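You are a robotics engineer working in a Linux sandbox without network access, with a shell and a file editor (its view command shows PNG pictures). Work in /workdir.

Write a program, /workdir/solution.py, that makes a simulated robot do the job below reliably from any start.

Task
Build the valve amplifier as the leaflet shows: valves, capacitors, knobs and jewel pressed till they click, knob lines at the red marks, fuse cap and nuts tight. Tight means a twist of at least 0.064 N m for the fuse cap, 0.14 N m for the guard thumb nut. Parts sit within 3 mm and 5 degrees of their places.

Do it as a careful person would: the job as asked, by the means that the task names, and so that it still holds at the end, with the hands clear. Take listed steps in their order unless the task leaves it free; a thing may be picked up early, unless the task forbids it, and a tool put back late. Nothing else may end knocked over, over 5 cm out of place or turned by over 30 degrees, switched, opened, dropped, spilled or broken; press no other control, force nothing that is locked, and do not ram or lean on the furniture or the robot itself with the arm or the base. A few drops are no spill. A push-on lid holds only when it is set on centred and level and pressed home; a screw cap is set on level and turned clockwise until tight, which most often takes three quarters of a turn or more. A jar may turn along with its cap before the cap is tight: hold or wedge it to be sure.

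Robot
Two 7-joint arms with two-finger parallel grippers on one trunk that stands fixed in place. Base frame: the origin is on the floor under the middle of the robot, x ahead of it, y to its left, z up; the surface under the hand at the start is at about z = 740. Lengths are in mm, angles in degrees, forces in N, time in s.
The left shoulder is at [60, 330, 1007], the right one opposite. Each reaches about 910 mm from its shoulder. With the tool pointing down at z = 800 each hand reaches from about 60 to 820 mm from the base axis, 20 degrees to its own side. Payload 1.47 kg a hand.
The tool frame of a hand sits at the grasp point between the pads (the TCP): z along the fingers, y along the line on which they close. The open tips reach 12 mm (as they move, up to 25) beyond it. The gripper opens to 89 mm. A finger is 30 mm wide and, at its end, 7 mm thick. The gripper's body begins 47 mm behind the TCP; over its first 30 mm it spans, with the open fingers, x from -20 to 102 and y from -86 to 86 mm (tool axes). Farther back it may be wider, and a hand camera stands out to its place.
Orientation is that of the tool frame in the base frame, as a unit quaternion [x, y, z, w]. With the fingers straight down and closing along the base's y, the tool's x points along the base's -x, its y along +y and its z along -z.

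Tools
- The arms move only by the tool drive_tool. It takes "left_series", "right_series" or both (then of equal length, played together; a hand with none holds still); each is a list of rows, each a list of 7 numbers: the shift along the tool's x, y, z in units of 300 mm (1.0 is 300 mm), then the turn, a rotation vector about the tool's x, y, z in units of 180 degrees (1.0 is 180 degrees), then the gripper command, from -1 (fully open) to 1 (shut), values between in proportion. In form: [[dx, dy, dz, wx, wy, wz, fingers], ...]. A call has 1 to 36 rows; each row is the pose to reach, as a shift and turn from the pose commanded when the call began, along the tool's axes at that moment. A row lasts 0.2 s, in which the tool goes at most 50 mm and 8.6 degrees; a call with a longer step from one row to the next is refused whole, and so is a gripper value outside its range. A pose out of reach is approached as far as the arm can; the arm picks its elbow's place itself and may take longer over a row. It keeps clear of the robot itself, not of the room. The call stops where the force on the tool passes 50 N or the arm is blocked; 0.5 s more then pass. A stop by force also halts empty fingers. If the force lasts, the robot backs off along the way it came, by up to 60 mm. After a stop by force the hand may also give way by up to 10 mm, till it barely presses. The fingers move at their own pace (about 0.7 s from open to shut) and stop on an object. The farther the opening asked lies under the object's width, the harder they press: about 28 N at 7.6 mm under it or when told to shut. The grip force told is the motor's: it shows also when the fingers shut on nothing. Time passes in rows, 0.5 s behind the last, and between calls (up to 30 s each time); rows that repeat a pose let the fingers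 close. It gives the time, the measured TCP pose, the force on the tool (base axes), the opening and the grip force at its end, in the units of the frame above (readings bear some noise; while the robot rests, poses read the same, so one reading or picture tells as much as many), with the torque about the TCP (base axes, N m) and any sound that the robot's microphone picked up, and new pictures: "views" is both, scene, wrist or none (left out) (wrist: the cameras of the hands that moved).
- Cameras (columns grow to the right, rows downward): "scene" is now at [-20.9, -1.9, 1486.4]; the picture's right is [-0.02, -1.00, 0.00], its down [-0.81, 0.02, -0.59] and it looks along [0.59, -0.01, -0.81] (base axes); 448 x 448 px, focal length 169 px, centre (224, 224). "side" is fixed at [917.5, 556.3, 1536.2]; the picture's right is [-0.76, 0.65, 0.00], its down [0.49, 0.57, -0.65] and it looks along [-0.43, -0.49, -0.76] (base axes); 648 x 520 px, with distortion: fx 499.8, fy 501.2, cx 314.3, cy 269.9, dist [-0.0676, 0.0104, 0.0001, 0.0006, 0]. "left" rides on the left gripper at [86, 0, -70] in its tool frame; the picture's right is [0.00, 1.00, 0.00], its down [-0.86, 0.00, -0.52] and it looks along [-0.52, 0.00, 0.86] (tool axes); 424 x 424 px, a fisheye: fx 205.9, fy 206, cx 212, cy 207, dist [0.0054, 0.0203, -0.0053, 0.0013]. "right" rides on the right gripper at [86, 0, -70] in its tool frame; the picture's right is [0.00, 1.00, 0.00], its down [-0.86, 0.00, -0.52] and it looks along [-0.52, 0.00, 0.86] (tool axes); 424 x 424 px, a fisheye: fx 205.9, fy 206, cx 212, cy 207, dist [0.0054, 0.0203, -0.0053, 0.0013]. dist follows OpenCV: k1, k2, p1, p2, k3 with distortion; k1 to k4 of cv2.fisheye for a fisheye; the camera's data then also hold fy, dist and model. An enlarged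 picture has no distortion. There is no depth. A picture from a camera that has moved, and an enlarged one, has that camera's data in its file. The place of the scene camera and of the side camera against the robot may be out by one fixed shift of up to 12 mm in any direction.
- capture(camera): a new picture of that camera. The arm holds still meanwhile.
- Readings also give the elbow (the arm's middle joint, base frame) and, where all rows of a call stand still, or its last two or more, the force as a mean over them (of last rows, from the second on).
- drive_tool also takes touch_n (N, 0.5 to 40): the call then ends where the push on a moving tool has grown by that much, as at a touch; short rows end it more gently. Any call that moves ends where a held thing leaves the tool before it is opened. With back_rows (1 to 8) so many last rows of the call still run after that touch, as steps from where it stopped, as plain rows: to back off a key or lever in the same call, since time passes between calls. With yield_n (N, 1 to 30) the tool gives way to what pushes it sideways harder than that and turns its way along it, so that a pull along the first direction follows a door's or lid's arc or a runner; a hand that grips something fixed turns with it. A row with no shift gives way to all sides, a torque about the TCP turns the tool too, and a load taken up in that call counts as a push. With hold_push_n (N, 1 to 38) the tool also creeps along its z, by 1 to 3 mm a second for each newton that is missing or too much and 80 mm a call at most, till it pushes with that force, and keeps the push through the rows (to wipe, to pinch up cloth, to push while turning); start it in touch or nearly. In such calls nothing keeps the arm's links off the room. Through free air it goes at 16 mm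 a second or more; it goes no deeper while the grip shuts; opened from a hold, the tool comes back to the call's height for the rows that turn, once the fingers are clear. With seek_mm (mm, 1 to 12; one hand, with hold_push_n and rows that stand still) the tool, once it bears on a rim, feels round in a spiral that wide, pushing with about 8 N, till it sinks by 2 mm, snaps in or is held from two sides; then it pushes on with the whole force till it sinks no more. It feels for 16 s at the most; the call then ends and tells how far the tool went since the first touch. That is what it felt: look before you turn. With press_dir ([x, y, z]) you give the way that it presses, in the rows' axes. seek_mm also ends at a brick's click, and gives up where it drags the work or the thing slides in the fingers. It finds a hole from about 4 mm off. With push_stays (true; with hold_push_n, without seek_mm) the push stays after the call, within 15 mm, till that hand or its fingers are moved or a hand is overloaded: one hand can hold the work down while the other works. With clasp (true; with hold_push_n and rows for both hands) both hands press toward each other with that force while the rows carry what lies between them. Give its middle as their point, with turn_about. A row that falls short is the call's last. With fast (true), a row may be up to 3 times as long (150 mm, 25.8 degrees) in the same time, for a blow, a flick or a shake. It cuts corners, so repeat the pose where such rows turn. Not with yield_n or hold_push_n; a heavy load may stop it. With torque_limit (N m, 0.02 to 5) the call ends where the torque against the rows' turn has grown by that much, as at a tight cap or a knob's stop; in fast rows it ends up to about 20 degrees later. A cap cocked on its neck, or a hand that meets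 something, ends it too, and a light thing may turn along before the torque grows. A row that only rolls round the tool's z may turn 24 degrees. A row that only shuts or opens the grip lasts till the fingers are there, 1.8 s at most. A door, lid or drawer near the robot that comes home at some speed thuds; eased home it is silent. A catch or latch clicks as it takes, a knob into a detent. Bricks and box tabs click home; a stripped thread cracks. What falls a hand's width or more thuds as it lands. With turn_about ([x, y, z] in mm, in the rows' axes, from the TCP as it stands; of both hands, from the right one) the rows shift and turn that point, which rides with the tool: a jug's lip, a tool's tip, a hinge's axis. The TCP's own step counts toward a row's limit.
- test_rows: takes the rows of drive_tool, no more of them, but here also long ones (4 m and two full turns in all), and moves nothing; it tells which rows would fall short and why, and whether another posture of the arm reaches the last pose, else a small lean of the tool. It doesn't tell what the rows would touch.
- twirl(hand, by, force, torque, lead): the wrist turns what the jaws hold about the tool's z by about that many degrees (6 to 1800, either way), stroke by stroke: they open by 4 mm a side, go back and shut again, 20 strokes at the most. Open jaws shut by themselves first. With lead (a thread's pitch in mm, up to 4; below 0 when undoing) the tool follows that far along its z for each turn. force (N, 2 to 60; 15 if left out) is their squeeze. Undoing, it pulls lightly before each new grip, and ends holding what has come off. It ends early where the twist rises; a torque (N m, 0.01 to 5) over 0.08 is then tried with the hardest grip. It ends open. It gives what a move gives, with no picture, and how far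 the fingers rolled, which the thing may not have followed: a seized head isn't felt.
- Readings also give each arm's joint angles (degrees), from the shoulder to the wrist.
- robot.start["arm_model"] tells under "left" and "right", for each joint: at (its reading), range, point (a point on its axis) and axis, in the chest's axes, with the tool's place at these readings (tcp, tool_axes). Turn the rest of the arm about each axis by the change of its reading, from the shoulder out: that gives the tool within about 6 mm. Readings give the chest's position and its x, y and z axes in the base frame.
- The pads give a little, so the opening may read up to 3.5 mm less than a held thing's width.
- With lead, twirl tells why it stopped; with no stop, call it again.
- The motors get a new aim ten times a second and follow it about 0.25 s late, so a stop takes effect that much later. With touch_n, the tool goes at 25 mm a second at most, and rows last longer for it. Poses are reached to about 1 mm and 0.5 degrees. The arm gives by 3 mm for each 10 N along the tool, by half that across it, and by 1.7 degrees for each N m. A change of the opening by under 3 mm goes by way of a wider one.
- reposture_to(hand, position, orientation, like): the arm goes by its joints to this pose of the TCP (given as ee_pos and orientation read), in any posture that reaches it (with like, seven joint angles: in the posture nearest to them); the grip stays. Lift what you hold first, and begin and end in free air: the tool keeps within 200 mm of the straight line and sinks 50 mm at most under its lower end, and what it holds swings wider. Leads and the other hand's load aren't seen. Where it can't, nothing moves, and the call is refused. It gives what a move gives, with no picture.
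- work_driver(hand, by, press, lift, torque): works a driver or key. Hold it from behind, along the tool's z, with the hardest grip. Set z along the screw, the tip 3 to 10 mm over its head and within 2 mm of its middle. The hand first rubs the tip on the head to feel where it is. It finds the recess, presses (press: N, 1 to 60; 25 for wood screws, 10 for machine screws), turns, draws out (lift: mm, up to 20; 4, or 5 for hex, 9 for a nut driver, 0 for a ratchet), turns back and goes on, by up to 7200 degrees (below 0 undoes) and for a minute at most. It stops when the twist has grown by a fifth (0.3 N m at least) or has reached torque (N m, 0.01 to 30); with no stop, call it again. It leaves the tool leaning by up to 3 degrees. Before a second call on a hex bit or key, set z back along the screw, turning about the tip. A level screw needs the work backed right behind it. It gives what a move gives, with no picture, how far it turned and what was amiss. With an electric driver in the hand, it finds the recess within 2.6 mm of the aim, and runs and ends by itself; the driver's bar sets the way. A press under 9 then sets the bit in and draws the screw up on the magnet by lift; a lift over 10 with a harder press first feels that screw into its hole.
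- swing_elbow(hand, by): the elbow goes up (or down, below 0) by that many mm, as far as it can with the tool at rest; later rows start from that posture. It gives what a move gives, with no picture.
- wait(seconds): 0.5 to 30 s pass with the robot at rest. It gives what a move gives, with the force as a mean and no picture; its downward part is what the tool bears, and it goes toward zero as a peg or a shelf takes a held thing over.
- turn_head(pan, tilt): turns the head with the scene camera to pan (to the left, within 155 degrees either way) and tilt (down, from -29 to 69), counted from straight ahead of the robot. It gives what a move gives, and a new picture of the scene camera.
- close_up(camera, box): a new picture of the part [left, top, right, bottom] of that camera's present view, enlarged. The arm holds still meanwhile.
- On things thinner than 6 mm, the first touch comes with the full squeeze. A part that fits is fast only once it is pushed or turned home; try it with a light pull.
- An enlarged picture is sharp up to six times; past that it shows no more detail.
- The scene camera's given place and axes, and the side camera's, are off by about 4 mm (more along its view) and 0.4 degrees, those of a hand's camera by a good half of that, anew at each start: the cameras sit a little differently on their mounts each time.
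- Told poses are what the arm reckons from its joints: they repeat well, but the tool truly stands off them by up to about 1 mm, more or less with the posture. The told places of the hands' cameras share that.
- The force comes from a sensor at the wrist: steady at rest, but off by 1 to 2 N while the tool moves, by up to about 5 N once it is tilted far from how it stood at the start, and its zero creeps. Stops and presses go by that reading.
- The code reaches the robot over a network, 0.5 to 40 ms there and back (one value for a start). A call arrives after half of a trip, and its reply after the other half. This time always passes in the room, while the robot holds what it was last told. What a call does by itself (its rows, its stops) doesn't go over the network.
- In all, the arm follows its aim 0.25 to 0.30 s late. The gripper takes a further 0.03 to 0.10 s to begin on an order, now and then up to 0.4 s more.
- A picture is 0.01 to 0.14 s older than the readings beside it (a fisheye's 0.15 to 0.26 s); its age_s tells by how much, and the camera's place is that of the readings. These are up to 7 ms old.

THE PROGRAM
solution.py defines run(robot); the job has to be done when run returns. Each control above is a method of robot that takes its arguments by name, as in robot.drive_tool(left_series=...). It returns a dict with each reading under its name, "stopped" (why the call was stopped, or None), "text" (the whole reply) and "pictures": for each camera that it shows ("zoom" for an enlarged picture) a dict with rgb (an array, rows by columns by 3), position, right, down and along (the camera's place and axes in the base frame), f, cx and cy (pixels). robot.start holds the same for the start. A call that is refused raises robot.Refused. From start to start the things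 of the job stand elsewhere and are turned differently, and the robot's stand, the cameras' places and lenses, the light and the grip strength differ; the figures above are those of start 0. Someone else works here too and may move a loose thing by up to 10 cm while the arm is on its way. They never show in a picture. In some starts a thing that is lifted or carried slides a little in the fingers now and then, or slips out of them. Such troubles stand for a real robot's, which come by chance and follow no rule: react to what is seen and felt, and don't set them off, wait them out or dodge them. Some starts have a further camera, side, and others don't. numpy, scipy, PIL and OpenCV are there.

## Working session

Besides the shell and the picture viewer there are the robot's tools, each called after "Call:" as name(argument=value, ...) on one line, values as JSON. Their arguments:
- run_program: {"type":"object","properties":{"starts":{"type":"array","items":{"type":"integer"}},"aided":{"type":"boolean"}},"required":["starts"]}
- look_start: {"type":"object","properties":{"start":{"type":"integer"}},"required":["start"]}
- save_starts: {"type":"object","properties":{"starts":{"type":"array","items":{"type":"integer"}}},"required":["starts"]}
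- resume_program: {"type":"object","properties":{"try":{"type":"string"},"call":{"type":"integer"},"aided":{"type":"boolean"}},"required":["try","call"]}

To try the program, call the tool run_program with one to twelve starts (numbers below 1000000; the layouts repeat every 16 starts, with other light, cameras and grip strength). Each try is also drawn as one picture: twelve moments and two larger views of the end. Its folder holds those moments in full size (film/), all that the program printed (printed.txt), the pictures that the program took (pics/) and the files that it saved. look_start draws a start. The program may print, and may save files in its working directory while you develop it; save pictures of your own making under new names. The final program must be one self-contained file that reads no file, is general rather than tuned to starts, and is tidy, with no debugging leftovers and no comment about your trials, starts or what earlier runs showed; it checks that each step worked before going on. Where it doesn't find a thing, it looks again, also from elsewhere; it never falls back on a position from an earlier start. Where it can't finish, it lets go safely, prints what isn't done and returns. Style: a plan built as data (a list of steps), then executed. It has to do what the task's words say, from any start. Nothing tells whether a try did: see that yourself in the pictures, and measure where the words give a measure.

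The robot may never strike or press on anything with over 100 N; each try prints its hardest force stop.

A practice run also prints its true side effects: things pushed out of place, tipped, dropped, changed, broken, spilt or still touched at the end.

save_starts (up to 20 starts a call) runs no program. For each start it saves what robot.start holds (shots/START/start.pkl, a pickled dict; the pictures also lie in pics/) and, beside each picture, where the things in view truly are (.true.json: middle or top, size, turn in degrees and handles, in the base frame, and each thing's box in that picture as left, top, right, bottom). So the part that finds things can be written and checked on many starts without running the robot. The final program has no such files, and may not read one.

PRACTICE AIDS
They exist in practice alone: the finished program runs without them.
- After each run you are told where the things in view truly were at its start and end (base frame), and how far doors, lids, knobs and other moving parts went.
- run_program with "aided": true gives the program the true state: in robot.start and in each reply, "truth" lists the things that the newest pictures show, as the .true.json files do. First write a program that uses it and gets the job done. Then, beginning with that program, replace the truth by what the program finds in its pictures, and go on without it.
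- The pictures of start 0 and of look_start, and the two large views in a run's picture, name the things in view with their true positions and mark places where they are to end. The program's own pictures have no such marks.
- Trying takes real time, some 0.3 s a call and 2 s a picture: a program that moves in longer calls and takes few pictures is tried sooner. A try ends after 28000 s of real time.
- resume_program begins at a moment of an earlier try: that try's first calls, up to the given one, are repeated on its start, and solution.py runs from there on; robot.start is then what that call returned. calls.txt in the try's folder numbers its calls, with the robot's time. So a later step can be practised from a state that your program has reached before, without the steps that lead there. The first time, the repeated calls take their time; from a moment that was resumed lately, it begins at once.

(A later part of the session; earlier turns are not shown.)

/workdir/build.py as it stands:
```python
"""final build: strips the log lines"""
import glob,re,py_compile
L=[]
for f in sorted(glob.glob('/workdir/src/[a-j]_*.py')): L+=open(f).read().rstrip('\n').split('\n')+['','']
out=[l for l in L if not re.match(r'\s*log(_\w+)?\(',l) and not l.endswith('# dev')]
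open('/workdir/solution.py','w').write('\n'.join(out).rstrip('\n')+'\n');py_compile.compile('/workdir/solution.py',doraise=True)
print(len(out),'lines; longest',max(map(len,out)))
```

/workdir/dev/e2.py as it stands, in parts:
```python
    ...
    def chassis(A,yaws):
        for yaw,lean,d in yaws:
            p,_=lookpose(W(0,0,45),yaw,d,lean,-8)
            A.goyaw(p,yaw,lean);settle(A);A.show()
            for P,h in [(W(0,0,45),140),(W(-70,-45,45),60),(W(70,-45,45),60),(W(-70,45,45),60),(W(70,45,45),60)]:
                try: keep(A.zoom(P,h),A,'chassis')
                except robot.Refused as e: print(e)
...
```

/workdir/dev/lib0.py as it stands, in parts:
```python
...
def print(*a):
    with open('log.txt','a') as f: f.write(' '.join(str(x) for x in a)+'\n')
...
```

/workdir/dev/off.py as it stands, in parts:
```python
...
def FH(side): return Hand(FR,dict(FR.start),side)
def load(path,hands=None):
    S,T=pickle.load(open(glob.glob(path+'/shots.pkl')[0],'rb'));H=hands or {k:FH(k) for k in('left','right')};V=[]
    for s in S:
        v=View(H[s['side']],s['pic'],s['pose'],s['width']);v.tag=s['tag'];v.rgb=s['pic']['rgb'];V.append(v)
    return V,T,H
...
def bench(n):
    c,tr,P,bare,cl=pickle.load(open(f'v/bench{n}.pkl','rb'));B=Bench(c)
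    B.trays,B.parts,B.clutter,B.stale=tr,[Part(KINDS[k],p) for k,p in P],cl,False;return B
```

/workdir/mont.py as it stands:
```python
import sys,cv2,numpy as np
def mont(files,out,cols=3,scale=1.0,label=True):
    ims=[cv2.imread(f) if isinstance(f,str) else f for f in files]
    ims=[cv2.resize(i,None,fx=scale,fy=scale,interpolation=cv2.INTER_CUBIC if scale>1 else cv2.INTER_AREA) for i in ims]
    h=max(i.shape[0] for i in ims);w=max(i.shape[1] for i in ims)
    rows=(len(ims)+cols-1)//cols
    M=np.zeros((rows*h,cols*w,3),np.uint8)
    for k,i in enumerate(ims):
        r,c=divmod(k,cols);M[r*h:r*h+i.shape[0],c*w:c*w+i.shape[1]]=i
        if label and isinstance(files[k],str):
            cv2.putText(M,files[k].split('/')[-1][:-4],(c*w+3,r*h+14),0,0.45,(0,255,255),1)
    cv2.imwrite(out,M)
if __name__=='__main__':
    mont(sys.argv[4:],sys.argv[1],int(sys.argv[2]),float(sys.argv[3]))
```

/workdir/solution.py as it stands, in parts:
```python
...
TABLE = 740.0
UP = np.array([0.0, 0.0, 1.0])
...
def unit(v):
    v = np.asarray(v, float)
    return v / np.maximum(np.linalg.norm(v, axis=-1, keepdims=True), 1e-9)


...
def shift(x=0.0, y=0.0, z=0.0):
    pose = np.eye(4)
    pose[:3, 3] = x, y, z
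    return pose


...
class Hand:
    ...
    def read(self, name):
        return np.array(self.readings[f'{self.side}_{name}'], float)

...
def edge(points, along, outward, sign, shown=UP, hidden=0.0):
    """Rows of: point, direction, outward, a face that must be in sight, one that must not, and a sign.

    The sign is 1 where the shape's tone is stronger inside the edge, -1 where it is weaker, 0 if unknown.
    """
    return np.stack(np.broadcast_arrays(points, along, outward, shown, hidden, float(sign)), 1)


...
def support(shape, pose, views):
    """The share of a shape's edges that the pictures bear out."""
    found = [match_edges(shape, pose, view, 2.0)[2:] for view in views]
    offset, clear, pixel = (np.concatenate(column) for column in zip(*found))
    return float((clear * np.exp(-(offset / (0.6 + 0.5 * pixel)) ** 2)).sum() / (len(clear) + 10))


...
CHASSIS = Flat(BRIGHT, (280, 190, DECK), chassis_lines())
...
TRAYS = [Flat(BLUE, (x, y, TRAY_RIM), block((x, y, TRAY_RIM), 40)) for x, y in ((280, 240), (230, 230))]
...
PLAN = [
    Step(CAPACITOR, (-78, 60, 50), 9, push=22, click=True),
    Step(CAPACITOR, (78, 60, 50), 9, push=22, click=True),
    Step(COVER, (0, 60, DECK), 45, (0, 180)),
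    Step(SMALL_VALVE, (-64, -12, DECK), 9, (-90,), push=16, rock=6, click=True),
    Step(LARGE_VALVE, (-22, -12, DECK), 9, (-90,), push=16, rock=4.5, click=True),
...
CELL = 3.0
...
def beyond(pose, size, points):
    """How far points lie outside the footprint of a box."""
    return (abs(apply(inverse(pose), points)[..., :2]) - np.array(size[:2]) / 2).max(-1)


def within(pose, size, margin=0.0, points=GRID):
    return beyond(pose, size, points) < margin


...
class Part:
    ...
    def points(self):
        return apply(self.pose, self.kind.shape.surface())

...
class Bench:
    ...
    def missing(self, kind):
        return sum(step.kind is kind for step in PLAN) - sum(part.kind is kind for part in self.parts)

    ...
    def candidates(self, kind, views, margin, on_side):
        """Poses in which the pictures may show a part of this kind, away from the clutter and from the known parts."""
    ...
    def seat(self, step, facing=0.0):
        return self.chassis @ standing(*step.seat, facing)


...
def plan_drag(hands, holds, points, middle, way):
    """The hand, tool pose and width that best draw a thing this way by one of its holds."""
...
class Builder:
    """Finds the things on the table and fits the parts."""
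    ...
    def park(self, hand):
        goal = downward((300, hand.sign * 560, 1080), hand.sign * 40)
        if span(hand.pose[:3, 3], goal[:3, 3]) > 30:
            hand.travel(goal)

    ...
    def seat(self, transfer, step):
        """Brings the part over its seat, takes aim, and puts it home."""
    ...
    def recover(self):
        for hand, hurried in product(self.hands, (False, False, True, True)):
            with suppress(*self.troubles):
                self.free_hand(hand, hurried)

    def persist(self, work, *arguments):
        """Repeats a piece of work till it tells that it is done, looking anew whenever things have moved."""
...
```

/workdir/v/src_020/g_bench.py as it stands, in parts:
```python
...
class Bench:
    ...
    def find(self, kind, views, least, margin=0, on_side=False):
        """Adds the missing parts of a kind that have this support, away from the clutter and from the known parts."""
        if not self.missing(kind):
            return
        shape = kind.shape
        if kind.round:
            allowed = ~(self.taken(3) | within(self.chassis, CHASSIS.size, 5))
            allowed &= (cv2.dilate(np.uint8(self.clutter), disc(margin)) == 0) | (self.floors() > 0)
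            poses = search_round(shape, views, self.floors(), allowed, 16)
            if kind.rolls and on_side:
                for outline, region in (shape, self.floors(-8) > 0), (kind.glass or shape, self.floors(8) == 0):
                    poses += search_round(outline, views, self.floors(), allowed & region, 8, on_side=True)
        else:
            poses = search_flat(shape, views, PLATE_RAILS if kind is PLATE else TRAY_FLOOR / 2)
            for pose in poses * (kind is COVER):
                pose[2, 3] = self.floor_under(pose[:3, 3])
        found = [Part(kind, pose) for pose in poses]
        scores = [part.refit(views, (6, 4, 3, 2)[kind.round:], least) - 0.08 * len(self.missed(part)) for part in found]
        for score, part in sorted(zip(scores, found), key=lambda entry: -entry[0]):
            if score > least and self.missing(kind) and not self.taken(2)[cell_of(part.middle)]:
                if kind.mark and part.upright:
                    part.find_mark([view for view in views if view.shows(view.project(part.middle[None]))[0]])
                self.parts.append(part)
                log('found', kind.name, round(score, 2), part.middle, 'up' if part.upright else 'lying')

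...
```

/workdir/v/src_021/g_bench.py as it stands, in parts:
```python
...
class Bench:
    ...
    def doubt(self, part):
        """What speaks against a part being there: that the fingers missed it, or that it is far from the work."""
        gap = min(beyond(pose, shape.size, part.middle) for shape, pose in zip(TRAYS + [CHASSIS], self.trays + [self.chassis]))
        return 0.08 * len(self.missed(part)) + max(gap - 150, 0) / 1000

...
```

```bash
cd /workdir && cat > src/j_main.py <<'EOF'
def run(robot):
    builder = Builder(robot)
    assembly = [(f'fit a {step.kind.name}', builder.install, step) for step in PLAN]
    tidying = [('put the tray back', builder.return_tray), ('move the hands clear', builder.retire)]
    for tasks in assembly, tidying[:1], tidying[1:]:
        try:
            while tasks:
                builder.persist(*tasks[0][1:])
                tasks.pop(0)
        except Defeat as defeat:
            print(f'Giving up: {defeat}. Not done:', ', '.join(task[0] for task in tasks))
            builder.recover()
    if not assembly:
        print('The amplifier is built.')
EOF
cat > src/j_main.py <<'EOF'
def run(robot):
    builder = Builder(robot)
    assembly = [(f'fit a {step.kind.name}', builder.install, step) for step in PLAN]
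    tidying = [('put the tray back', builder.return_tray)]
    for tasks in assembly, tidying:
        try:
            while tasks:
                builder.persist(*tasks[0][1:])
                tasks.pop(0)
        except Defeat as defeat:
            print(f'Giving up: {defeat}. Not done:', ', '.join(task[0] for task in tasks))
            builder.recover()
    for hand in builder.hands:
        with suppress(*builder.troubles):
            builder.park(hand)
    if not assembly:
        print('The amplifier is built.')
EOF
python3 - <<'EOF'
p='/workdir/src/g_bench.py';s=open(p).read()
old=s[s.index("        gap = min(beyond(pose, shape.size, part.middle) for shape, pose in zip(TRAYS + [CHASSIS]"):s.index("        return 0.08 * len")]
s=s.replace(old,'''        work = zip([CHASSIS, *TRAYS], [self.chassis, *self.trays])
        gap = min(beyond(pose, shape.size, part.middle) for shape, pose in work)
''')
open(p,'w').write(s)
EOF
python3 build.py; awk 'length>120{print FILENAME":"FNR": "length}' solution.py
```

```text
1661 lines; longest 124
solution.py:469: 121
solution.py:678: 121
solution.py:842: 121
solution.py:957: 122
solution.py:1144: 121
solution.py:1203: 124
solution.py:1515: 122
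solution.py:1609: 121
```

```bash
cd /workdir && for n in 469 678 842 957 1144 1203 1515 1609; do sed -n ${n}p solution.py; done; python3 -m pyflakes solution.py 2>&1 | head
```

```text
            found.append(edge(top * UP + self.dome * normals, unit(np.cross(sight, normals)), normals, self.sign, sight))
GRID = np.stack(np.meshgrid(np.arange(180, 1100, CELL), np.arange(-720, 720, CELL), [TABLE], indexing='ij'), -1)[:, :, 0]
            found, pose = max((found, pose), (support(shape, propped, views) - 0.1, propped), key=lambda entry: entry[0])
        found = [Part(kind, pose) for pose in self.candidates(kind, views, margin, on_side)] if self.missing(kind) else []
    """How far the worst of these places, shifted this way, lies beyond the easy reach of the hand on its part's side."""
    return plan_drag(hands, holds, points[~within(bench.chassis @ shift(y=60), size, 2, points)], bench.chassis[:3, 3], way)
        """Lowers the load into the mouth of its seat. If it bears on the rim, lifts it and tries a little to the side."""
        """Gets a hand clear and sets down what it holds: on a free spot or where it came from, if hurried just there."""
python3.13: No module named pyflakes
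```

```bash
cd /workdir && python3 - <<'EOF'
import glob
def rep(old,new):
    hit=[f for f in glob.glob('src/*.py') if old in open(f).read()]
    assert len(hit)==1,(old,hit)
    s=open(hit[0]).read();open(hit[0],'w').write(s.replace(old,new))
rep("""            found.append(edge(top * UP + self.dome * normals, unit(np.cross(sight, normals)), normals, self.sign, sight))""",
"""            along = unit(np.cross(sight, normals))
            found.append(edge(top * UP + self.dome * normals, along, normals, self.sign, sight))""")
rep("GRID = np.stack(np.meshgrid(np.arange(180, 1100, CELL), np.arange(-720, 720, CELL), [TABLE], indexing='ij'), -1)[:, :, 0]",
"GRID = np.dstack(np.broadcast_arrays(np.arange(180, 1100, CELL)[:, None], np.arange(-720, 720, CELL), TABLE))")
rep("""            found, pose = max((found, pose), (support(shape, propped, views) - 0.1, propped), key=lambda entry: entry[0])
""","""            if (rival := support(shape, propped, views) - 0.1) > found:
                found, pose = rival, propped
""")
rep("""        found = [Part(kind, pose) for pose in self.candidates(kind, views, margin, on_side)] if self.missing(kind) else []
""","""        if not self.missing(kind):
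            return
        found = [Part(kind, pose) for pose in self.candidates(kind, views, margin, on_side)]
""")
rep("""How far the worst of these places, shifted this way, lies beyond the easy reach of the hand on its part's side.""",
"""How far the worst of these places, shifted this way, is beyond the easy reach of the hand on its part's side.""")
rep("""    return plan_drag(hands, holds, points[~within(bench.chassis @ shift(y=60), size, 2, points)], bench.chassis[:3, 3], way)
""","""    gripped = within(bench.chassis @ shift(y=60), size, 2, points)
    return plan_drag(hands, holds, points[~gripped], bench.chassis[:3, 3], way)
""")
rep("Lowers the load into the mouth of its seat. If it bears on the rim, lifts it and tries a little to the side.","Lowers the load into its seat's mouth. If it bears on the rim, lifts it and tries a little to the side.")
rep("Gets a hand clear and sets down what it holds: on a free spot or where it came from, if hurried just there.","Gets a hand clear and sets its load down: on a free spot or where it came from, if hurried just there.")
EOF
python3 build.py; cp solution.py v/final_026.py
```

```text
1666 lines; longest 120
```

Call:
run_program(starts=[46,47,48,49,50,51])

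```text
start 46: the program ran to its end; ended at 3412 s after 2431 calls; force stops 0; side effects: none; picture: runs/026_start46/film.png
truly, at the start (base frame, mm): amplifier chassis middle [540.0, -124.0, 815.0], turned -8.0 degrees; guard plate middle [765.0, 163.0, 757.0], turned -95.0 degrees; transformer cover middle [684.0, 246.0, 771.0], turned -95.0 degrees; fuse middle [600.0, 93.0, 762.0], turned -95.0 degrees; spacer sleeve middle [683.0, 146.0, 788.0], turned -95.0 degrees; spacer sleeve middle [678.0, 86.0, 788.0], turned -95.0 degrees; fuse cap middle [647.0, 185.0, 757.0], turned -107.0 degrees; guard thumb nut middle [497.0, 274.0, 747.0], turned 29.0 degrees; guard thumb nut middle [592.0, 212.0, 753.0], turned -104.0 degrees; large valve middle [814.0, -383.0, 776.0], turned -85.0 degrees; small valve middle [647.0, -305.0, 773.0], turned -179.0 degrees; capacitor middle [667.0, -442.0, 773.0], turned 136.0 degrees; pointer knob middle [572.0, -313.0, 755.0], turned -110.0 degrees; large valve middle [879.0, -422.0, 776.0], turned 61.0 degrees; small valve middle [685.0, -385.0, 773.0], turned -87.0 degrees; capacitor middle [825.0, -458.0, 767.0], turned 107.0 degrees
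truly, at the end (base frame, mm): amplifier chassis middle [476.0, -86.0, 815.0], turned 0.0 degrees; guard plate middle [453.0, -122.0, 816.0], turned 0.0 degrees; transformer cover middle [477.0, -27.0, 814.0], turned -180.0 degrees; fuse middle [577.0, -156.0, 805.0], turned -81.0 degrees; spacer sleeve middle [589.0, -98.0, 831.0], turned -113.0 degrees; spacer sleeve middle [365.0, -99.0, 831.0], turned -170.0 degrees; fuse cap middle [577.0, -156.0, 814.0], turned 126.0 degrees; guard thumb nut middle [365.0, -99.0, 885.0], turned -63.0 degrees; guard thumb nut middle [589.0, -98.0, 885.0], turned -149.0 degrees; large valve middle [455.0, -100.0, 825.0], turned 0.0 degrees; small valve middle [413.0, -100.0, 817.0], turned 1.0 degrees; capacitor middle [398.0, -27.0, 818.0], turned 92.0 degrees; pointer knob middle [512.0, -156.0, 800.0], turned -1.0 degrees; large valve middle [499.0, -100.0, 825.0], turned 0.0 degrees; small valve middle [541.0, -100.0, 816.0], turned -2.0 degrees; capacitor middle [554.0, -26.0, 818.0], turned 78.0 degrees
starting over: the knob is not where it was seen
starting over: the guard plate does not go home
starting over: the guard plate does not go home
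starting over: the guard plate does not go home
starting over: the guard plate does not go home
starting over: the guard plate does not go home
starting over: the guard plate does not go home
starting over: the guard plate does not go home
starting over: the thumb nut does not go into its seat
starting over: the thumb nut does not go into its seat
starting over: the thumb nut does not go into its seat
starting over: the thumb nut does not go into its seat
starting over: the thumb nut does not go into its seat
starting over: the thumb nut does not go into its seat
starting over: the thumb nut does not go into its seat
starting over: the thumb nut does not go into its seat
starting over: the thumb nut does not go into its seat
The amplifier is built.

start 47: the program ran to its end; ended at 1751 s after 1084 calls; force stops 0; side effects: none; picture: runs/026_start47/film.png
truly, at the start (base frame, mm): amplifier chassis middle [434.0, -2.0, 815.0], turned -168.0 degrees; guard plate middle [650.0, 285.0, 757.0], turned -90.0 degrees; transformer cover middle [305.0, 352.0, 765.0], turned -113.0 degrees; fuse middle [492.0, 200.0, 762.0], turned -90.0 degrees; spacer sleeve middle [570.0, 260.0, 788.0], turned -90.0 degrees; spacer sleeve middle [570.0, 200.0, 788.0], turned -90.0 degrees; fuse cap middle [381.0, 271.0, 751.0], turned 152.0 degrees; guard thumb nut middle [566.0, 338.0, 753.0], turned 128.0 degrees; guard thumb nut middle [488.0, 320.0, 753.0], turned -90.0 degrees; large valve middle [630.0, -252.0, 782.0], turned -68.0 degrees; small valve middle [531.0, -254.0, 773.0], turned -103.0 degrees; capacitor middle [593.0, -399.0, 773.0], turned -105.0 degrees; pointer knob middle [474.0, -259.0, 755.0], turned 31.0 degrees; large valve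 middle [758.0, -377.0, 776.0], turned -86.0 degrees; small valve middle [531.0, -345.0, 773.0], turned -101.0 degrees; capacitor middle [763.0, -429.0, 767.0], turned 154.0 degrees
truly, at the end (base frame, mm): amplifier chassis middle [434.0, -2.0, 815.0], turned -168.0 degrees; guard plate middle [432.0, 10.0, 876.0], turned 12.0 degrees; transformer cover middle [447.0, -60.0, 814.0], turned -167.0 degrees; fuse middle [322.0, 45.0, 805.0], turned 117.0 degrees; spacer sleeve middle [322.0, -14.0, 831.0], turned -167.0 degrees; spacer sleeve middle [541.0, 33.0, 831.0], turned -138.0 degrees; fuse cap middle [321.0, 45.0, 814.0], turned 102.0 degrees; guard thumb nut middle [322.0, -14.0, 885.0], turned 46.0 degrees; guard thumb nut middle [541.0, 34.0, 885.0], turned -169.0 degrees; large valve middle [453.0, 16.0, 825.0], turned -165.0 degrees; small valve middle [368.0, -2.0, 817.0], turned -167.0 degrees; capacitor middle [523.0, -44.0, 818.0], turned -47.0 degrees; pointer knob middle [453.0, 74.0, 800.0], turned -167.0 degrees; large valve middle [410.0, 7.0, 825.0], turned -168.0 degrees; small valve middle [493.0, 26.0, 816.0], turned -166.0 degrees; capacitor middle [371.0, -77.0, 818.0], turned 91.0 degrees
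starting over: the knob slipped out of the fingers
starting over: the guard plate slipped out of the fingers
The amplifier is built.

start 48: the program ran to its end; ended at 1693 s after 1072 calls; force stops 0; side effects: none; picture: runs/026_start48/film.png
truly, at the start (base frame, mm): amplifier chassis middle [479.0, -28.0, 815.0], turned 29.0 degrees; guard plate middle [700.0, 285.0, 757.0], turned -90.0 degrees; transformer cover middle [612.0, 360.0, 771.0], turned -90.0 degrees; spacer sleeve middle [620.0, 260.0, 788.0], turned -90.0 degrees; spacer sleeve middle [620.0, 200.0, 788.0], turned -90.0 degrees; fuse cap middle [420.0, 210.0, 751.0], turned 145.0 degrees; guard thumb nut middle [530.0, 361.0, 753.0], turned -24.0 degrees; guard thumb nut middle [452.0, 350.0, 747.0], turned -78.0 degrees; large valve middle [662.0, -260.0, 782.0], turned -62.0 degrees; small valve middle [589.0, -262.0, 773.0], turned -107.0 degrees; capacitor middle [593.0, -379.0, 773.0], turned 74.0 degrees; pointer knob middle [519.0, -266.0, 755.0], turned -57.0 degrees; large valve middle [812.0, -312.0, 776.0], turned -162.0 degrees; small valve middle [594.0, -336.0, 773.0], turned -32.0 degrees; capacitor middle [750.0, -347.0, 767.0], turned 61.0 degrees; pointer knob middle [502.0, -322.0, 755.0], turned 146.0 degrees
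truly, at the end (base frame, mm): amplifier chassis middle [479.0, -27.0, 815.0], turned 29.0 degrees; guard plate middle [485.0, -38.0, 876.0], turned 29.0 degrees; transformer cover middle [450.0, 25.0, 814.0], turned 29.0 degrees; spacer sleeve middle [388.0, -93.0, 831.0], turned 143.0 degrees; spacer sleeve middle [582.0, 16.0, 831.0], turned -83.0 degrees; fuse cap middle [600.0, -40.0, 814.0], turned 81.0 degrees; guard thumb nut middle [583.0, 17.0, 885.0], turned -60.0 degrees; guard thumb nut middle [387.0, -93.0, 885.0], turned -141.0 degrees; large valve middle [466.0, -50.0, 825.0], turned 30.0 degrees; small valve middle [430.0, -70.0, 816.0], turned 29.0 degrees; capacitor middle [382.0, -13.0, 818.0], turned -152.0 degrees; pointer knob middle [544.0, -71.0, 800.0], turned 28.0 degrees; large valve middle [505.0, -29.0, 825.0], turned 29.0 degrees; small valve middle [541.0, -8.0, 817.0], turned 29.0 degrees; capacitor middle [518.0, 63.0, 818.0], turned 30.0 degrees; pointer knob middle [483.0, -106.0, 800.0], turned 29.0 degrees
starting over: the small valve is not where it was seen
starting over: the thumb nut is not where it was seen
The amplifier is built.

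start 49: the program ran to its end; ended at 1708 s after 975 calls; force stops 0; side effects: none; picture: runs/026_start49/film.png
truly, at the start (base frame, mm): amplifier chassis middle [545.0, 20.0, 815.0], turned -90.0 degrees; guard plate middle [650.0, 335.0, 757.0], turned -90.0 degrees; transformer cover middle [778.0, 318.0, 765.0], turned -94.0 degrees; fuse middle [492.0, 250.0, 762.0], turned -90.0 degrees; spacer sleeve middle [570.0, 310.0, 788.0], turned -90.0 degrees; spacer sleeve middle [570.0, 250.0, 788.0], turned -90.0 degrees; fuse cap middle [533.0, 351.0, 757.0], turned 106.0 degrees; guard thumb nut middle [364.0, 404.0, 747.0], turned -171.0 degrees; guard thumb nut middle [413.0, 363.0, 747.0], turned 151.0 degrees; large valve middle [767.0, -287.0, 776.0], turned 132.0 degrees; small valve middle [565.0, -147.0, 752.0], turned 30.0 degrees; capacitor middle [609.0, -376.0, 773.0], turned 149.0 degrees; pointer knob middle [499.0, -221.0, 755.0], turned -61.0 degrees; large valve middle [641.0, -294.0, 782.0], turned -131.0 degrees; small valve middle [588.0, -326.0, 773.0], turned -117.0 degrees; capacitor middle [665.0, -354.0, 773.0], turned -64.0 degrees
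truly, at the end (base frame, mm): amplifier chassis middle [528.0, 36.0, 815.0], turned -89.0 degrees; guard plate middle [517.0, 36.0, 876.0], turned -89.0 degrees; transformer cover middle [589.0, 37.0, 814.0], turned -89.0 degrees; fuse middle [461.0, -66.0, 805.0], turned -164.0 degrees; spacer sleeve middle [514.0, 147.0, 831.0], turned -154.0 degrees; spacer sleeve middle [519.0, -76.0, 831.0], turned -149.0 degrees; fuse cap middle [461.0, -66.0, 814.0], turned -15.0 degrees; guard thumb nut middle [514.0, 148.0, 885.0], turned -155.0 degrees; guard thumb nut middle [519.0, -76.0, 885.0], turned 105.0 degrees; large valve middle [515.0, 14.0, 825.0], turned -88.0 degrees; small valve middle [513.0, 100.0, 816.0], turned -90.0 degrees; capacitor middle [586.0, 115.0, 817.0], turned 0.0 degrees; pointer knob middle [459.0, -1.0, 800.0], turned -90.0 degrees; large valve middle [514.0, 58.0, 825.0], turned -88.0 degrees; small valve middle [516.0, -28.0, 817.0], turned -91.0 degrees; capacitor middle [590.0, -41.0, 818.0], turned 57.0 degrees
The amplifier is built.

start 50: the program ran to its end; ended at 1643 s after 959 calls; force stops 0; side effects: none; picture: runs/026_start50/film.png
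truly, at the start (base frame, mm): amplifier chassis middle [629.0, -79.0, 815.0], turned 31.0 degrees; guard plate middle [750.0, 235.0, 757.0], turned -90.0 degrees; transformer cover middle [439.0, 205.0, 765.0], turned -52.0 degrees; fuse middle [592.0, 150.0, 762.0], turned -90.0 degrees; spacer sleeve middle [670.0, 210.0, 788.0], turned -90.0 degrees; spacer sleeve middle [670.0, 150.0, 788.0], turned -90.0 degrees; fuse cap middle [588.0, 259.0, 757.0], turned -69.0 degrees; guard thumb nut middle [692.0, 404.0, 747.0], turned -141.0 degrees; guard thumb nut middle [497.0, 306.0, 747.0], turned 171.0 degrees; large valve middle [758.0, -323.0, 782.0], turned 95.0 degrees; small valve middle [679.0, -291.0, 773.0], turned 110.0 degrees; capacitor middle [641.0, -478.0, 773.0], turned -62.0 degrees; pointer knob middle [587.0, -316.0, 755.0], turned -55.0 degrees; large valve middle [708.0, -355.0, 782.0], turned -107.0 degrees; small valve middle [624.0, -371.0, 773.0], turned 170.0 degrees; capacitor middle [744.0, -446.0, 774.0], turned -85.0 degrees
truly, at the end (base frame, mm): amplifier chassis middle [511.0, -86.0, 815.0], turned 52.0 degrees; guard plate middle [521.0, -94.0, 876.0], turned -128.0 degrees; transformer cover middle [464.0, -50.0, 814.0], turned -128.0 degrees; fuse middle [628.0, -50.0, 805.0], turned -158.0 degrees; spacer sleeve middle [453.0, -182.0, 831.0], turned -173.0 degrees; spacer sleeve middle [590.0, -5.0, 831.0], turned -104.0 degrees; fuse cap middle [628.0, -50.0, 814.0], turned -158.0 degrees; guard thumb nut middle [589.0, -5.0, 885.0], turned 16.0 degrees; guard thumb nut middle [452.0, -182.0, 885.0], turned 175.0 degrees; large valve middle [536.0, -77.0, 825.0], turned 52.0 degrees; small valve middle [562.0, -44.0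, 816.0], turned 52.0 degrees; capacitor middle [416.0, -111.0, 818.0], turned 51.0 degrees; pointer knob middle [588.0, -101.0, 800.0], turned 52.0 degrees; large valve middle [509.0, -112.0, 825.0], turned 52.0 degrees; small valve middle [483.0, -146.0, 817.0], turned 50.0 degrees; capacitor middle [511.0, 12.0, 818.0], turned -107.0 degrees
The amplifier is built.

start 51: the program ran to its end; ended at 1623 s after 963 calls; force stops 0; side effects: none; picture: runs/026_start51/film.png
truly, at the start (base frame, mm): amplifier chassis middle [589.0, -117.0, 815.0], turned 10.0 degrees; guard plate middle [716.0, 208.0, 757.0], turned -86.0 degrees; transformer cover middle [630.0, 255.0, 771.0], turned 15.0 degrees; fuse middle [565.0, 111.0, 762.0], turned -86.0 degrees; spacer sleeve middle [639.0, 177.0, 788.0], turned -86.0 degrees; spacer sleeve middle [643.0, 117.0, 788.0], turned -86.0 degrees; fuse cap middle [390.0, 76.0, 751.0], turned -145.0 degrees; guard thumb nut middle [399.0, 345.0, 747.0], turned -90.0 degrees; guard thumb nut middle [428.0, 301.0, 747.0], turned 47.0 degrees; large valve middle [732.0, -273.0, 776.0], turned 72.0 degrees; small valve middle [647.0, -281.0, 767.0], turned 67.0 degrees; capacitor middle [598.0, -497.0, 773.0], turned -11.0 degrees; pointer knob middle [522.0, -345.0, 755.0], turned -24.0 degrees; large valve middle [671.0, -451.0, 782.0], turned 127.0 degrees; small valve middle [583.0, -437.0, 773.0], turned -91.0 degrees; capacitor middle [779.0, -460.0, 767.0], turned 162.0 degrees
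truly, at the end (base frame, mm): amplifier chassis middle [479.0, -100.0, 815.0], turned 20.0 degrees; guard plate middle [483.0, -112.0, 876.0], turned 20.0 degrees; transformer cover middle [458.0, -45.0, 814.0], turned 20.0 degrees; fuse middle [596.0, -132.0, 805.0], turned -6.0 degrees; spacer sleeve middle [377.0, -149.0, 831.0], turned 130.0 degrees; spacer sleeve middle [588.0, -74.0, 831.0], turned -30.0 degrees; fuse cap middle [596.0, -132.0, 814.0], turned 127.0 degrees; guard thumb nut middle [377.0, -150.0, 885.0], turned -108.0 degrees; guard thumb nut middle [588.0, -74.0, 885.0], turned -42.0 degrees; large valve middle [504.0, -106.0, 825.0], turned 20.0 degrees; small valve middle [543.0, -92.0, 817.0], turned 21.0 degrees; capacitor middle [385.0, -71.0, 818.0], turned -36.0 degrees; pointer knob middle [470.0, -178.0, 800.0], turned 20.0 degrees; large valve middle [463.0, -121.0, 825.0], turned 20.0 degrees; small valve middle [423.0, -136.0, 816.0], turned 17.0 degrees; capacitor middle [531.0, -18.0, 818.0], turned -177.0 degrees
The amplifier is built.
```

View /workdir/runs/026_start46/film.png

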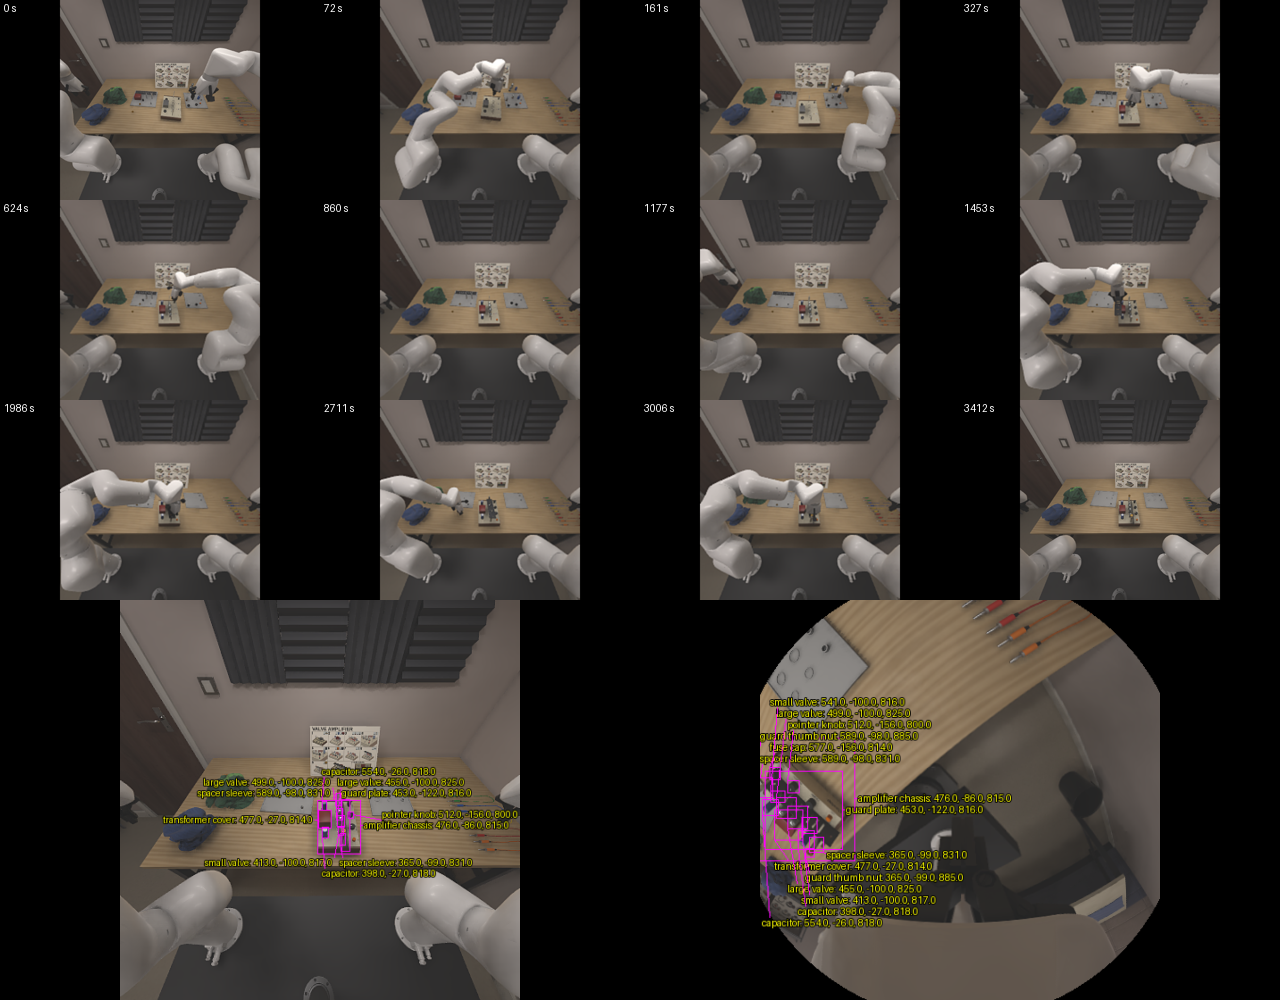

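```bash
cd /workdir
ls runs/026_start46/pics | wc -l; ls runs/026_start46/pics | tail -5; ls runs/026_start46/film; cat runs/026_start46/printed.txt | head -30; ls runs/026_start46/pics | grep png | tr '\n' ' ' | cut -c1-3000
```

```text
636
983_zoom.png
986_zoom.json
986_zoom.png
989_zoom.json
989_zoom.png
00_0s.png
01_72s.png
02_161s.png
03_327s.png
04_624s.png
05_860s.png
06_1177s.png
07_1453s.png
08_1986s.png
09_2711s.png
10_3006s.png
11_3412s.png
starting over: the knob is not where it was seen
starting over: the guard plate does not go home
starting over: the guard plate does not go home
starting over: the guard plate does not go home
starting over: the guard plate does not go home
starting over: the guard plate does not go home
starting over: the guard plate does not go home
starting over: the guard plate does not go home
starting over: the thumb nut does not go into its seat
starting over: the thumb nut does not go into its seat
starting over: the thumb nut does not go into its seat
starting over: the thumb nut does not go into its seat
starting over: the thumb nut does not go into its seat
starting over: the thumb nut does not go into its seat
starting over: the thumb nut does not go into its seat
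starting over: the thumb nut does not go into its seat
starting over: the thumb nut does not go into its seat
The amplifier is built.
000_left.png 000_right.png 000_scene.png 000_side.png 006_zoom.png 007_zoom.png 010_zoom.png 011_zoom.png 015_zoom.png 016_zoom.png 019_zoom.png 020_zoom.png 024_zoom.png 025_zoom.png 028_zoom.png 029_zoom.png 033_zoom.png 034_zoom.png 037_zoom.png 038_zoom.png 042_zoom.png 043_zoom.png 049_zoom.png 050_zoom.png 053_zoom.png 054_zoom.png 058_zoom.png 059_zoom.png 062_zoom.png 063_zoom.png 067_zoom.png 068_zoom.png 071_zoom.png 072_zoom.png 076_zoom.png 077_zoom.png 080_zoom.png 081_zoom.png 085_zoom.png 086_zoom.png 090_zoom.png 091_zoom.png 094_zoom.png 095_zoom.png 099_zoom.png 100_zoom.png 1014_zoom.png 1017_zoom.png 1025_zoom.png 1028_zoom.png 1031_zoom.png 103_zoom.png 104_zoom.png 1055_zoom.png 1058_zoom.png 1066_zoom.png 1069_zoom.png 1072_zoom.png 1096_zoom.png 1099_zoom.png 1108_zoom.png 1111_zoom.png 1114_zoom.png 111_zoom.png 112_zoom.png 1137_zoom.png 1140_zoom.png 1148_zoom.png 1151_zoom.png 1154_zoom.png 115_zoom.png 116_zoom.png 1179_zoom.png 1182_zoom.png 1190_zoom.png 1193_zoom.png 1196_zoom.png 120_zoom.png 121_zoom.png 1221_zoom.png 1224_zoom.png 1232_zoom.png 1235_zoom.png 1238_zoom.png 124_zoom.png 125_zoom.png 1264_zoom.png 1267_zoom.png 1275_zoom.png 1278_zoom.png 1369_zoom.png 1372_zoom.png 1380_zoom.png 1383_zoom.png 140_zoom.png 143_zoom.png 147_zoom.png 1485_zoom.png 1488_zoom.png 1496_zoom.png 1499_zoom.png 150_zoom.png 1590_zoom.png 1593_zoom.png 159_zoom.png 1601_zoom.png 1604_zoom.png 163_zoom.png 1693_zoom.png 1696_zoom.png 1705_zoom.png 1708_zoom.png 1797_zoom.png 1800_zoom.png 1808_zoom.png 1811_zoom.png 184_zoom.png 187_zoom.png 1902_zoom.png 1905_zoom.png 1913_zoom.png 1916_zoom.png 196_zoom.png 200_zoom.png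 2012_zoom.png 2015_zoom.png 2023_zoom.png 2026_zoom.png 2105_zoom.png 2108_zoom.png 2117_zoom.png 2120_zoom.png 2207_zoom.png 2210_zoom.png 2218_zoom.png 2221_zoom.png 224_zoom.png 227_zoom.png 2314_zoom.png 2317_zoom.png 2325_zoom.png 2328_zoom.png 236_zoom.png 239_zoom.png 2434_zoom.png 2435_zoom.png 2438_zoom.png 2439_zoom.png 2442_zoom.png 2443_zoom.png 2446_zoom.png 2447_zoom.png 2450_zoom.png 2451_zoom.png 2454_zoom.png 2455_zoom.png 2458_zoom.png 2459_zoom.png 2462_zoom.png 2463_zoom.png 2466_zoom.png 2467_zoom.png 2472_zoom.png 2473_zoom.png 2476_zoom.png 2477_zoom.png 2480_zoom.png 2481_zoom.png 2484_zoom.png 2485_zoom.png 2488_zoom.png 2489_zoom.png 2492_zoom.png 2493_zoom.png 2496_zoom.png 2497_zoom.png 2500_zoom.png 2501_zoom.png 2504_zoom.png 2505_zoom.png 263_zoom.png 267_zoom.png 271_zoom.png 280_zoom.png 283_zoom.png 305_zoom.png 308_zoom.png 311_zoom.png 320_zoom.png 323_zoom.png 344_zoom.png 347_zoom.png 352_zoom.png 368_zoom.png 371_zoom.png 376_zoom.png 384_zoom.png 387_zoom.png 409_zoom.png 413_zoom.png 417_zoom.png 425_zoom.png 428_zoom.png 449_zoom.png 452_zoom.png 461_zoom.png 464_zoom.png 484_zoom.png 487_zoom.png 495_zoom.png 498_zoom.png 566_zoom.png 569_zoom.png 577_zoom.png 580_zoom.png 598_zoom.png 601_zoom.png 605_zoom.png 609_zoom.png 610_zoom.png 613_zoom.png 614_zoom.png 61
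```

```bash
cd /workdir && ls runs/026_start46/pics | grep png | sed 's/_.*//' | sort -n | awk '$1>840 && $1<1300' | tr '\n' ' '; cd runs/026_start46/pics; python3 /workdir/mont.py /workdir/v/m.png 4 0.85 1014_zoom.png 1017_zoom.png 1025_zoom.png 1028_zoom.png 1031_zoom.png 1238_zoom.png 1275_zoom.png 1278_zoom.png 1380_zoom.png 1383_zoom.png 2221_zoom.png 2328_zoom.png
```

```text
853 854 857 858 861 862 865 866 869 870 873 874 877 878 881 882 885 886 891 892 895 896 899 900 903 904 907 908 912 913 916 917 920 921 924 925 928 931 939 942 945 972 975 983 986 989 1014 1017 1025 1028 1031 1055 1058 1066 1069 1072 1096 1099 1108 1111 1114 1137 1140 1148 1151 1154 1179 1182 1190 1193 1196 1221 1224 1232 1235 1238 1264 1267 1275 1278 
```

View /workdir/v/m.png

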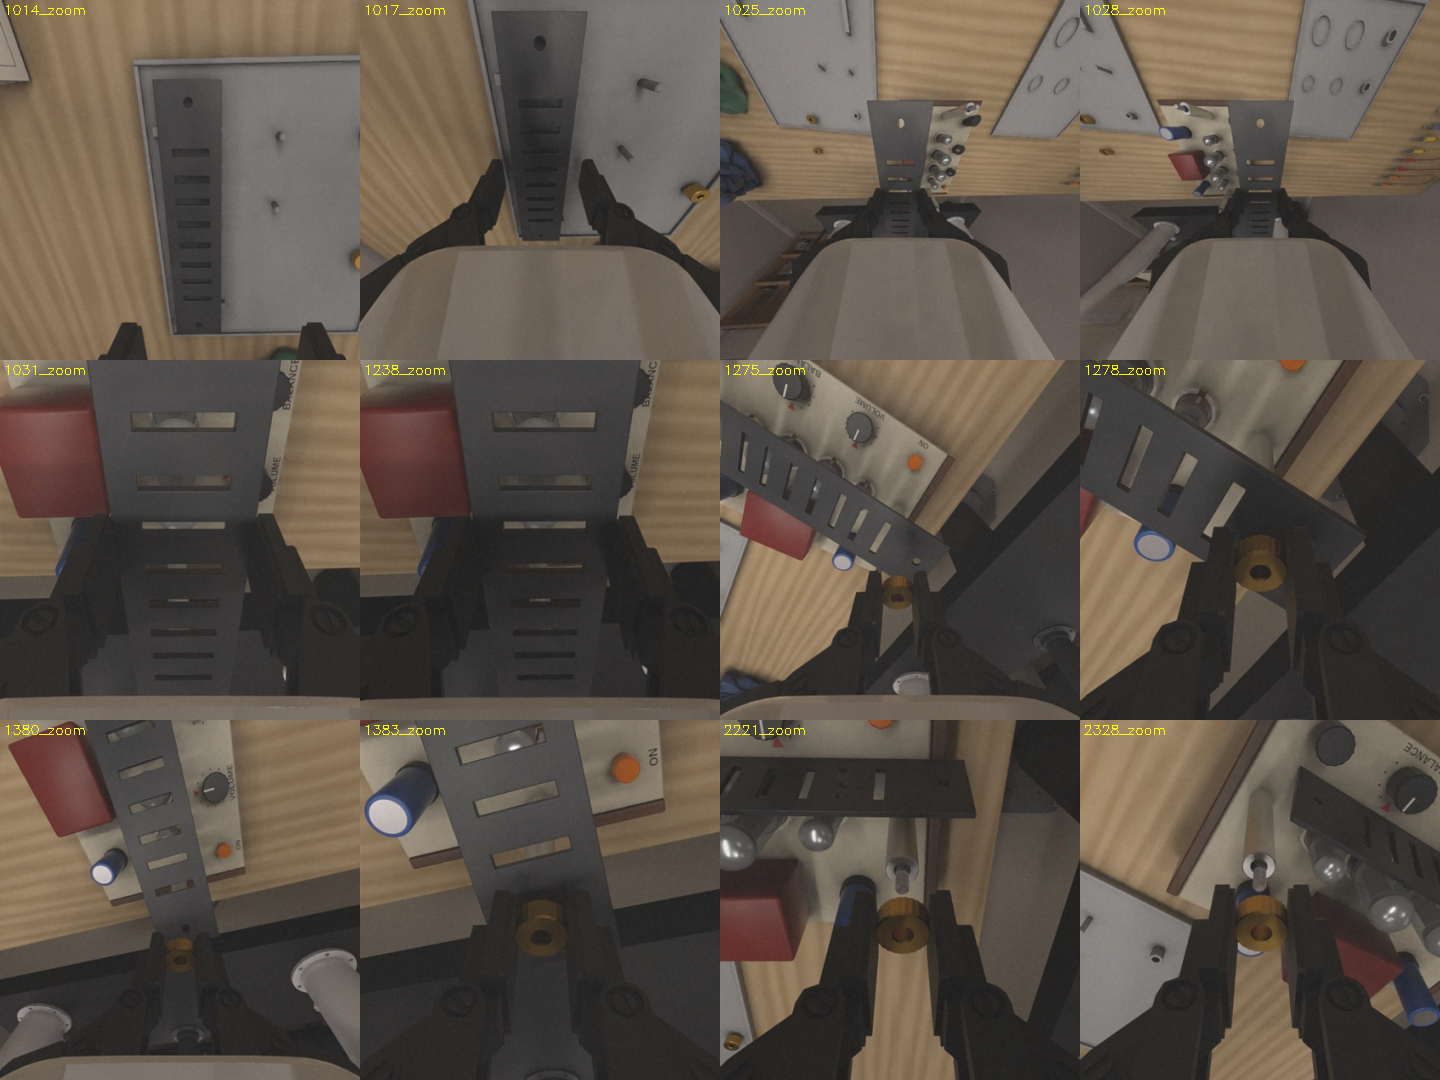

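```bash
cd /workdir && cat runs/026_start46/pics/928_zoom.json | head -c 700; echo; cat > dev/pics.py <<'EOF'
exec(open('/workdir/dev/off.py').read())
import json
from PIL import Image
def pic(d,n,width=0,H={}):
    j=json.load(open(f'{d}/pics/{int(n):03d}_zoom.json'));j['rgb']=np.array(Image.open(f'{d}/pics/{int(n):03d}_zoom.png').convert('RGB'))
    side=j.get('camera','left');side=side if side in('left','right') else ('left' if j['position'][1]>0 else 'right')
    h=H.setdefault(side,FH(side))
    axes=np.array([j['right'],j['down'],j['along']]).T
    cam=np.eye(4);cam[:3,:3]=axes;cam[:3,3]=j['position']
    return j,cam,h
EOF
python3 - <<'EOF'
exec(open('/workdir/dev/pics.py').read())
for n in (853,928,931,939,945):
    j,cam,h=pic('runs/026_start46',n);print({k:v for k,v in j.items() if k!='rgb'})
EOF
grep -n "def __init__(self, hand, picture" -A4 src/c_view.py
```

```text
{"position": [714.4, 91.8, 1036.7], "right": [-0.9961, 0.0879, -0.0057], "down": [0.0723, 0.853, 0.517], "along": [0.0503, 0.5145, -0.856], "f": 343.3, "cx": 264.3, "cy": 344.5, "age_s": 0.185}
{'position': [408.8, -501.1, 1140.1], 'right': [-0.0014, -1.0, -0.006], 'down': [-0.9445, -0.0006, 0.3283], 'along': [-0.3283, 0.0061, -0.9445], 'f': 448.2, 'cx': 37.6, 'cy': 413.9, 'age_s': 0.181}
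{'position': [714.4, 91.8, 1036.7], 'right': [-0.9961, 0.0879, -0.0057], 'down': [0.0723, 0.853, 0.517], 'along': [0.0503, 0.5145, -0.856], 'f': 343.3, 'cx': 264.3, 'cy': 344.5, 'age_s': 0.185}
{'position': [745.6, 85.7, 866.7], 'right': [-0.9954, 0.0961, -0.002], 'down': [0.0812, 0.852, 0.5172], 'along': [0.0514, 0.5147, -0.8559], 'f': 173.9, 'cx': 207.3, 'cy': 168.8, 'age_s': 0.176}
{'position': [561.4, 14.4, 1037.3], 'right': [-0.0002, -0.9991, 0.0433], 'down': [-0.8597, 0.0223, 0.5103], 'along': [-0.5108, -0.0372, -0.8589], 'f': 98.9, 'cx': 211.8, 'cy': 211.8, 'age_s': 0.19}
{'position': [561.3, -96.3, 993.5], 'right': [0.0021, -0.9993, 0.0377], 'down': [-0.8578, 0.0176, 0.5136], 'along': [-0.5139, -0.0335, -0.8572], 'f': 360.6, 'cx': 213.1, 'cy': 144.8, 'age_s': 0.165}
18:    def __init__(self, hand, picture, tool, width):
19-        axes = np.array([picture['right'], picture['down'], picture['along']]).T
20-        self.hand, self.tool = hand, tool.copy()
21-        self.tool[:3, :3] = Rotation.from_matrix(axes @ CAMERA_MOUNT[:3, :3].T).as_matrix()
22-        self.f, self.centre = picture['f'], np.array([picture['cx'], picture['cy']]) - 0.5
```

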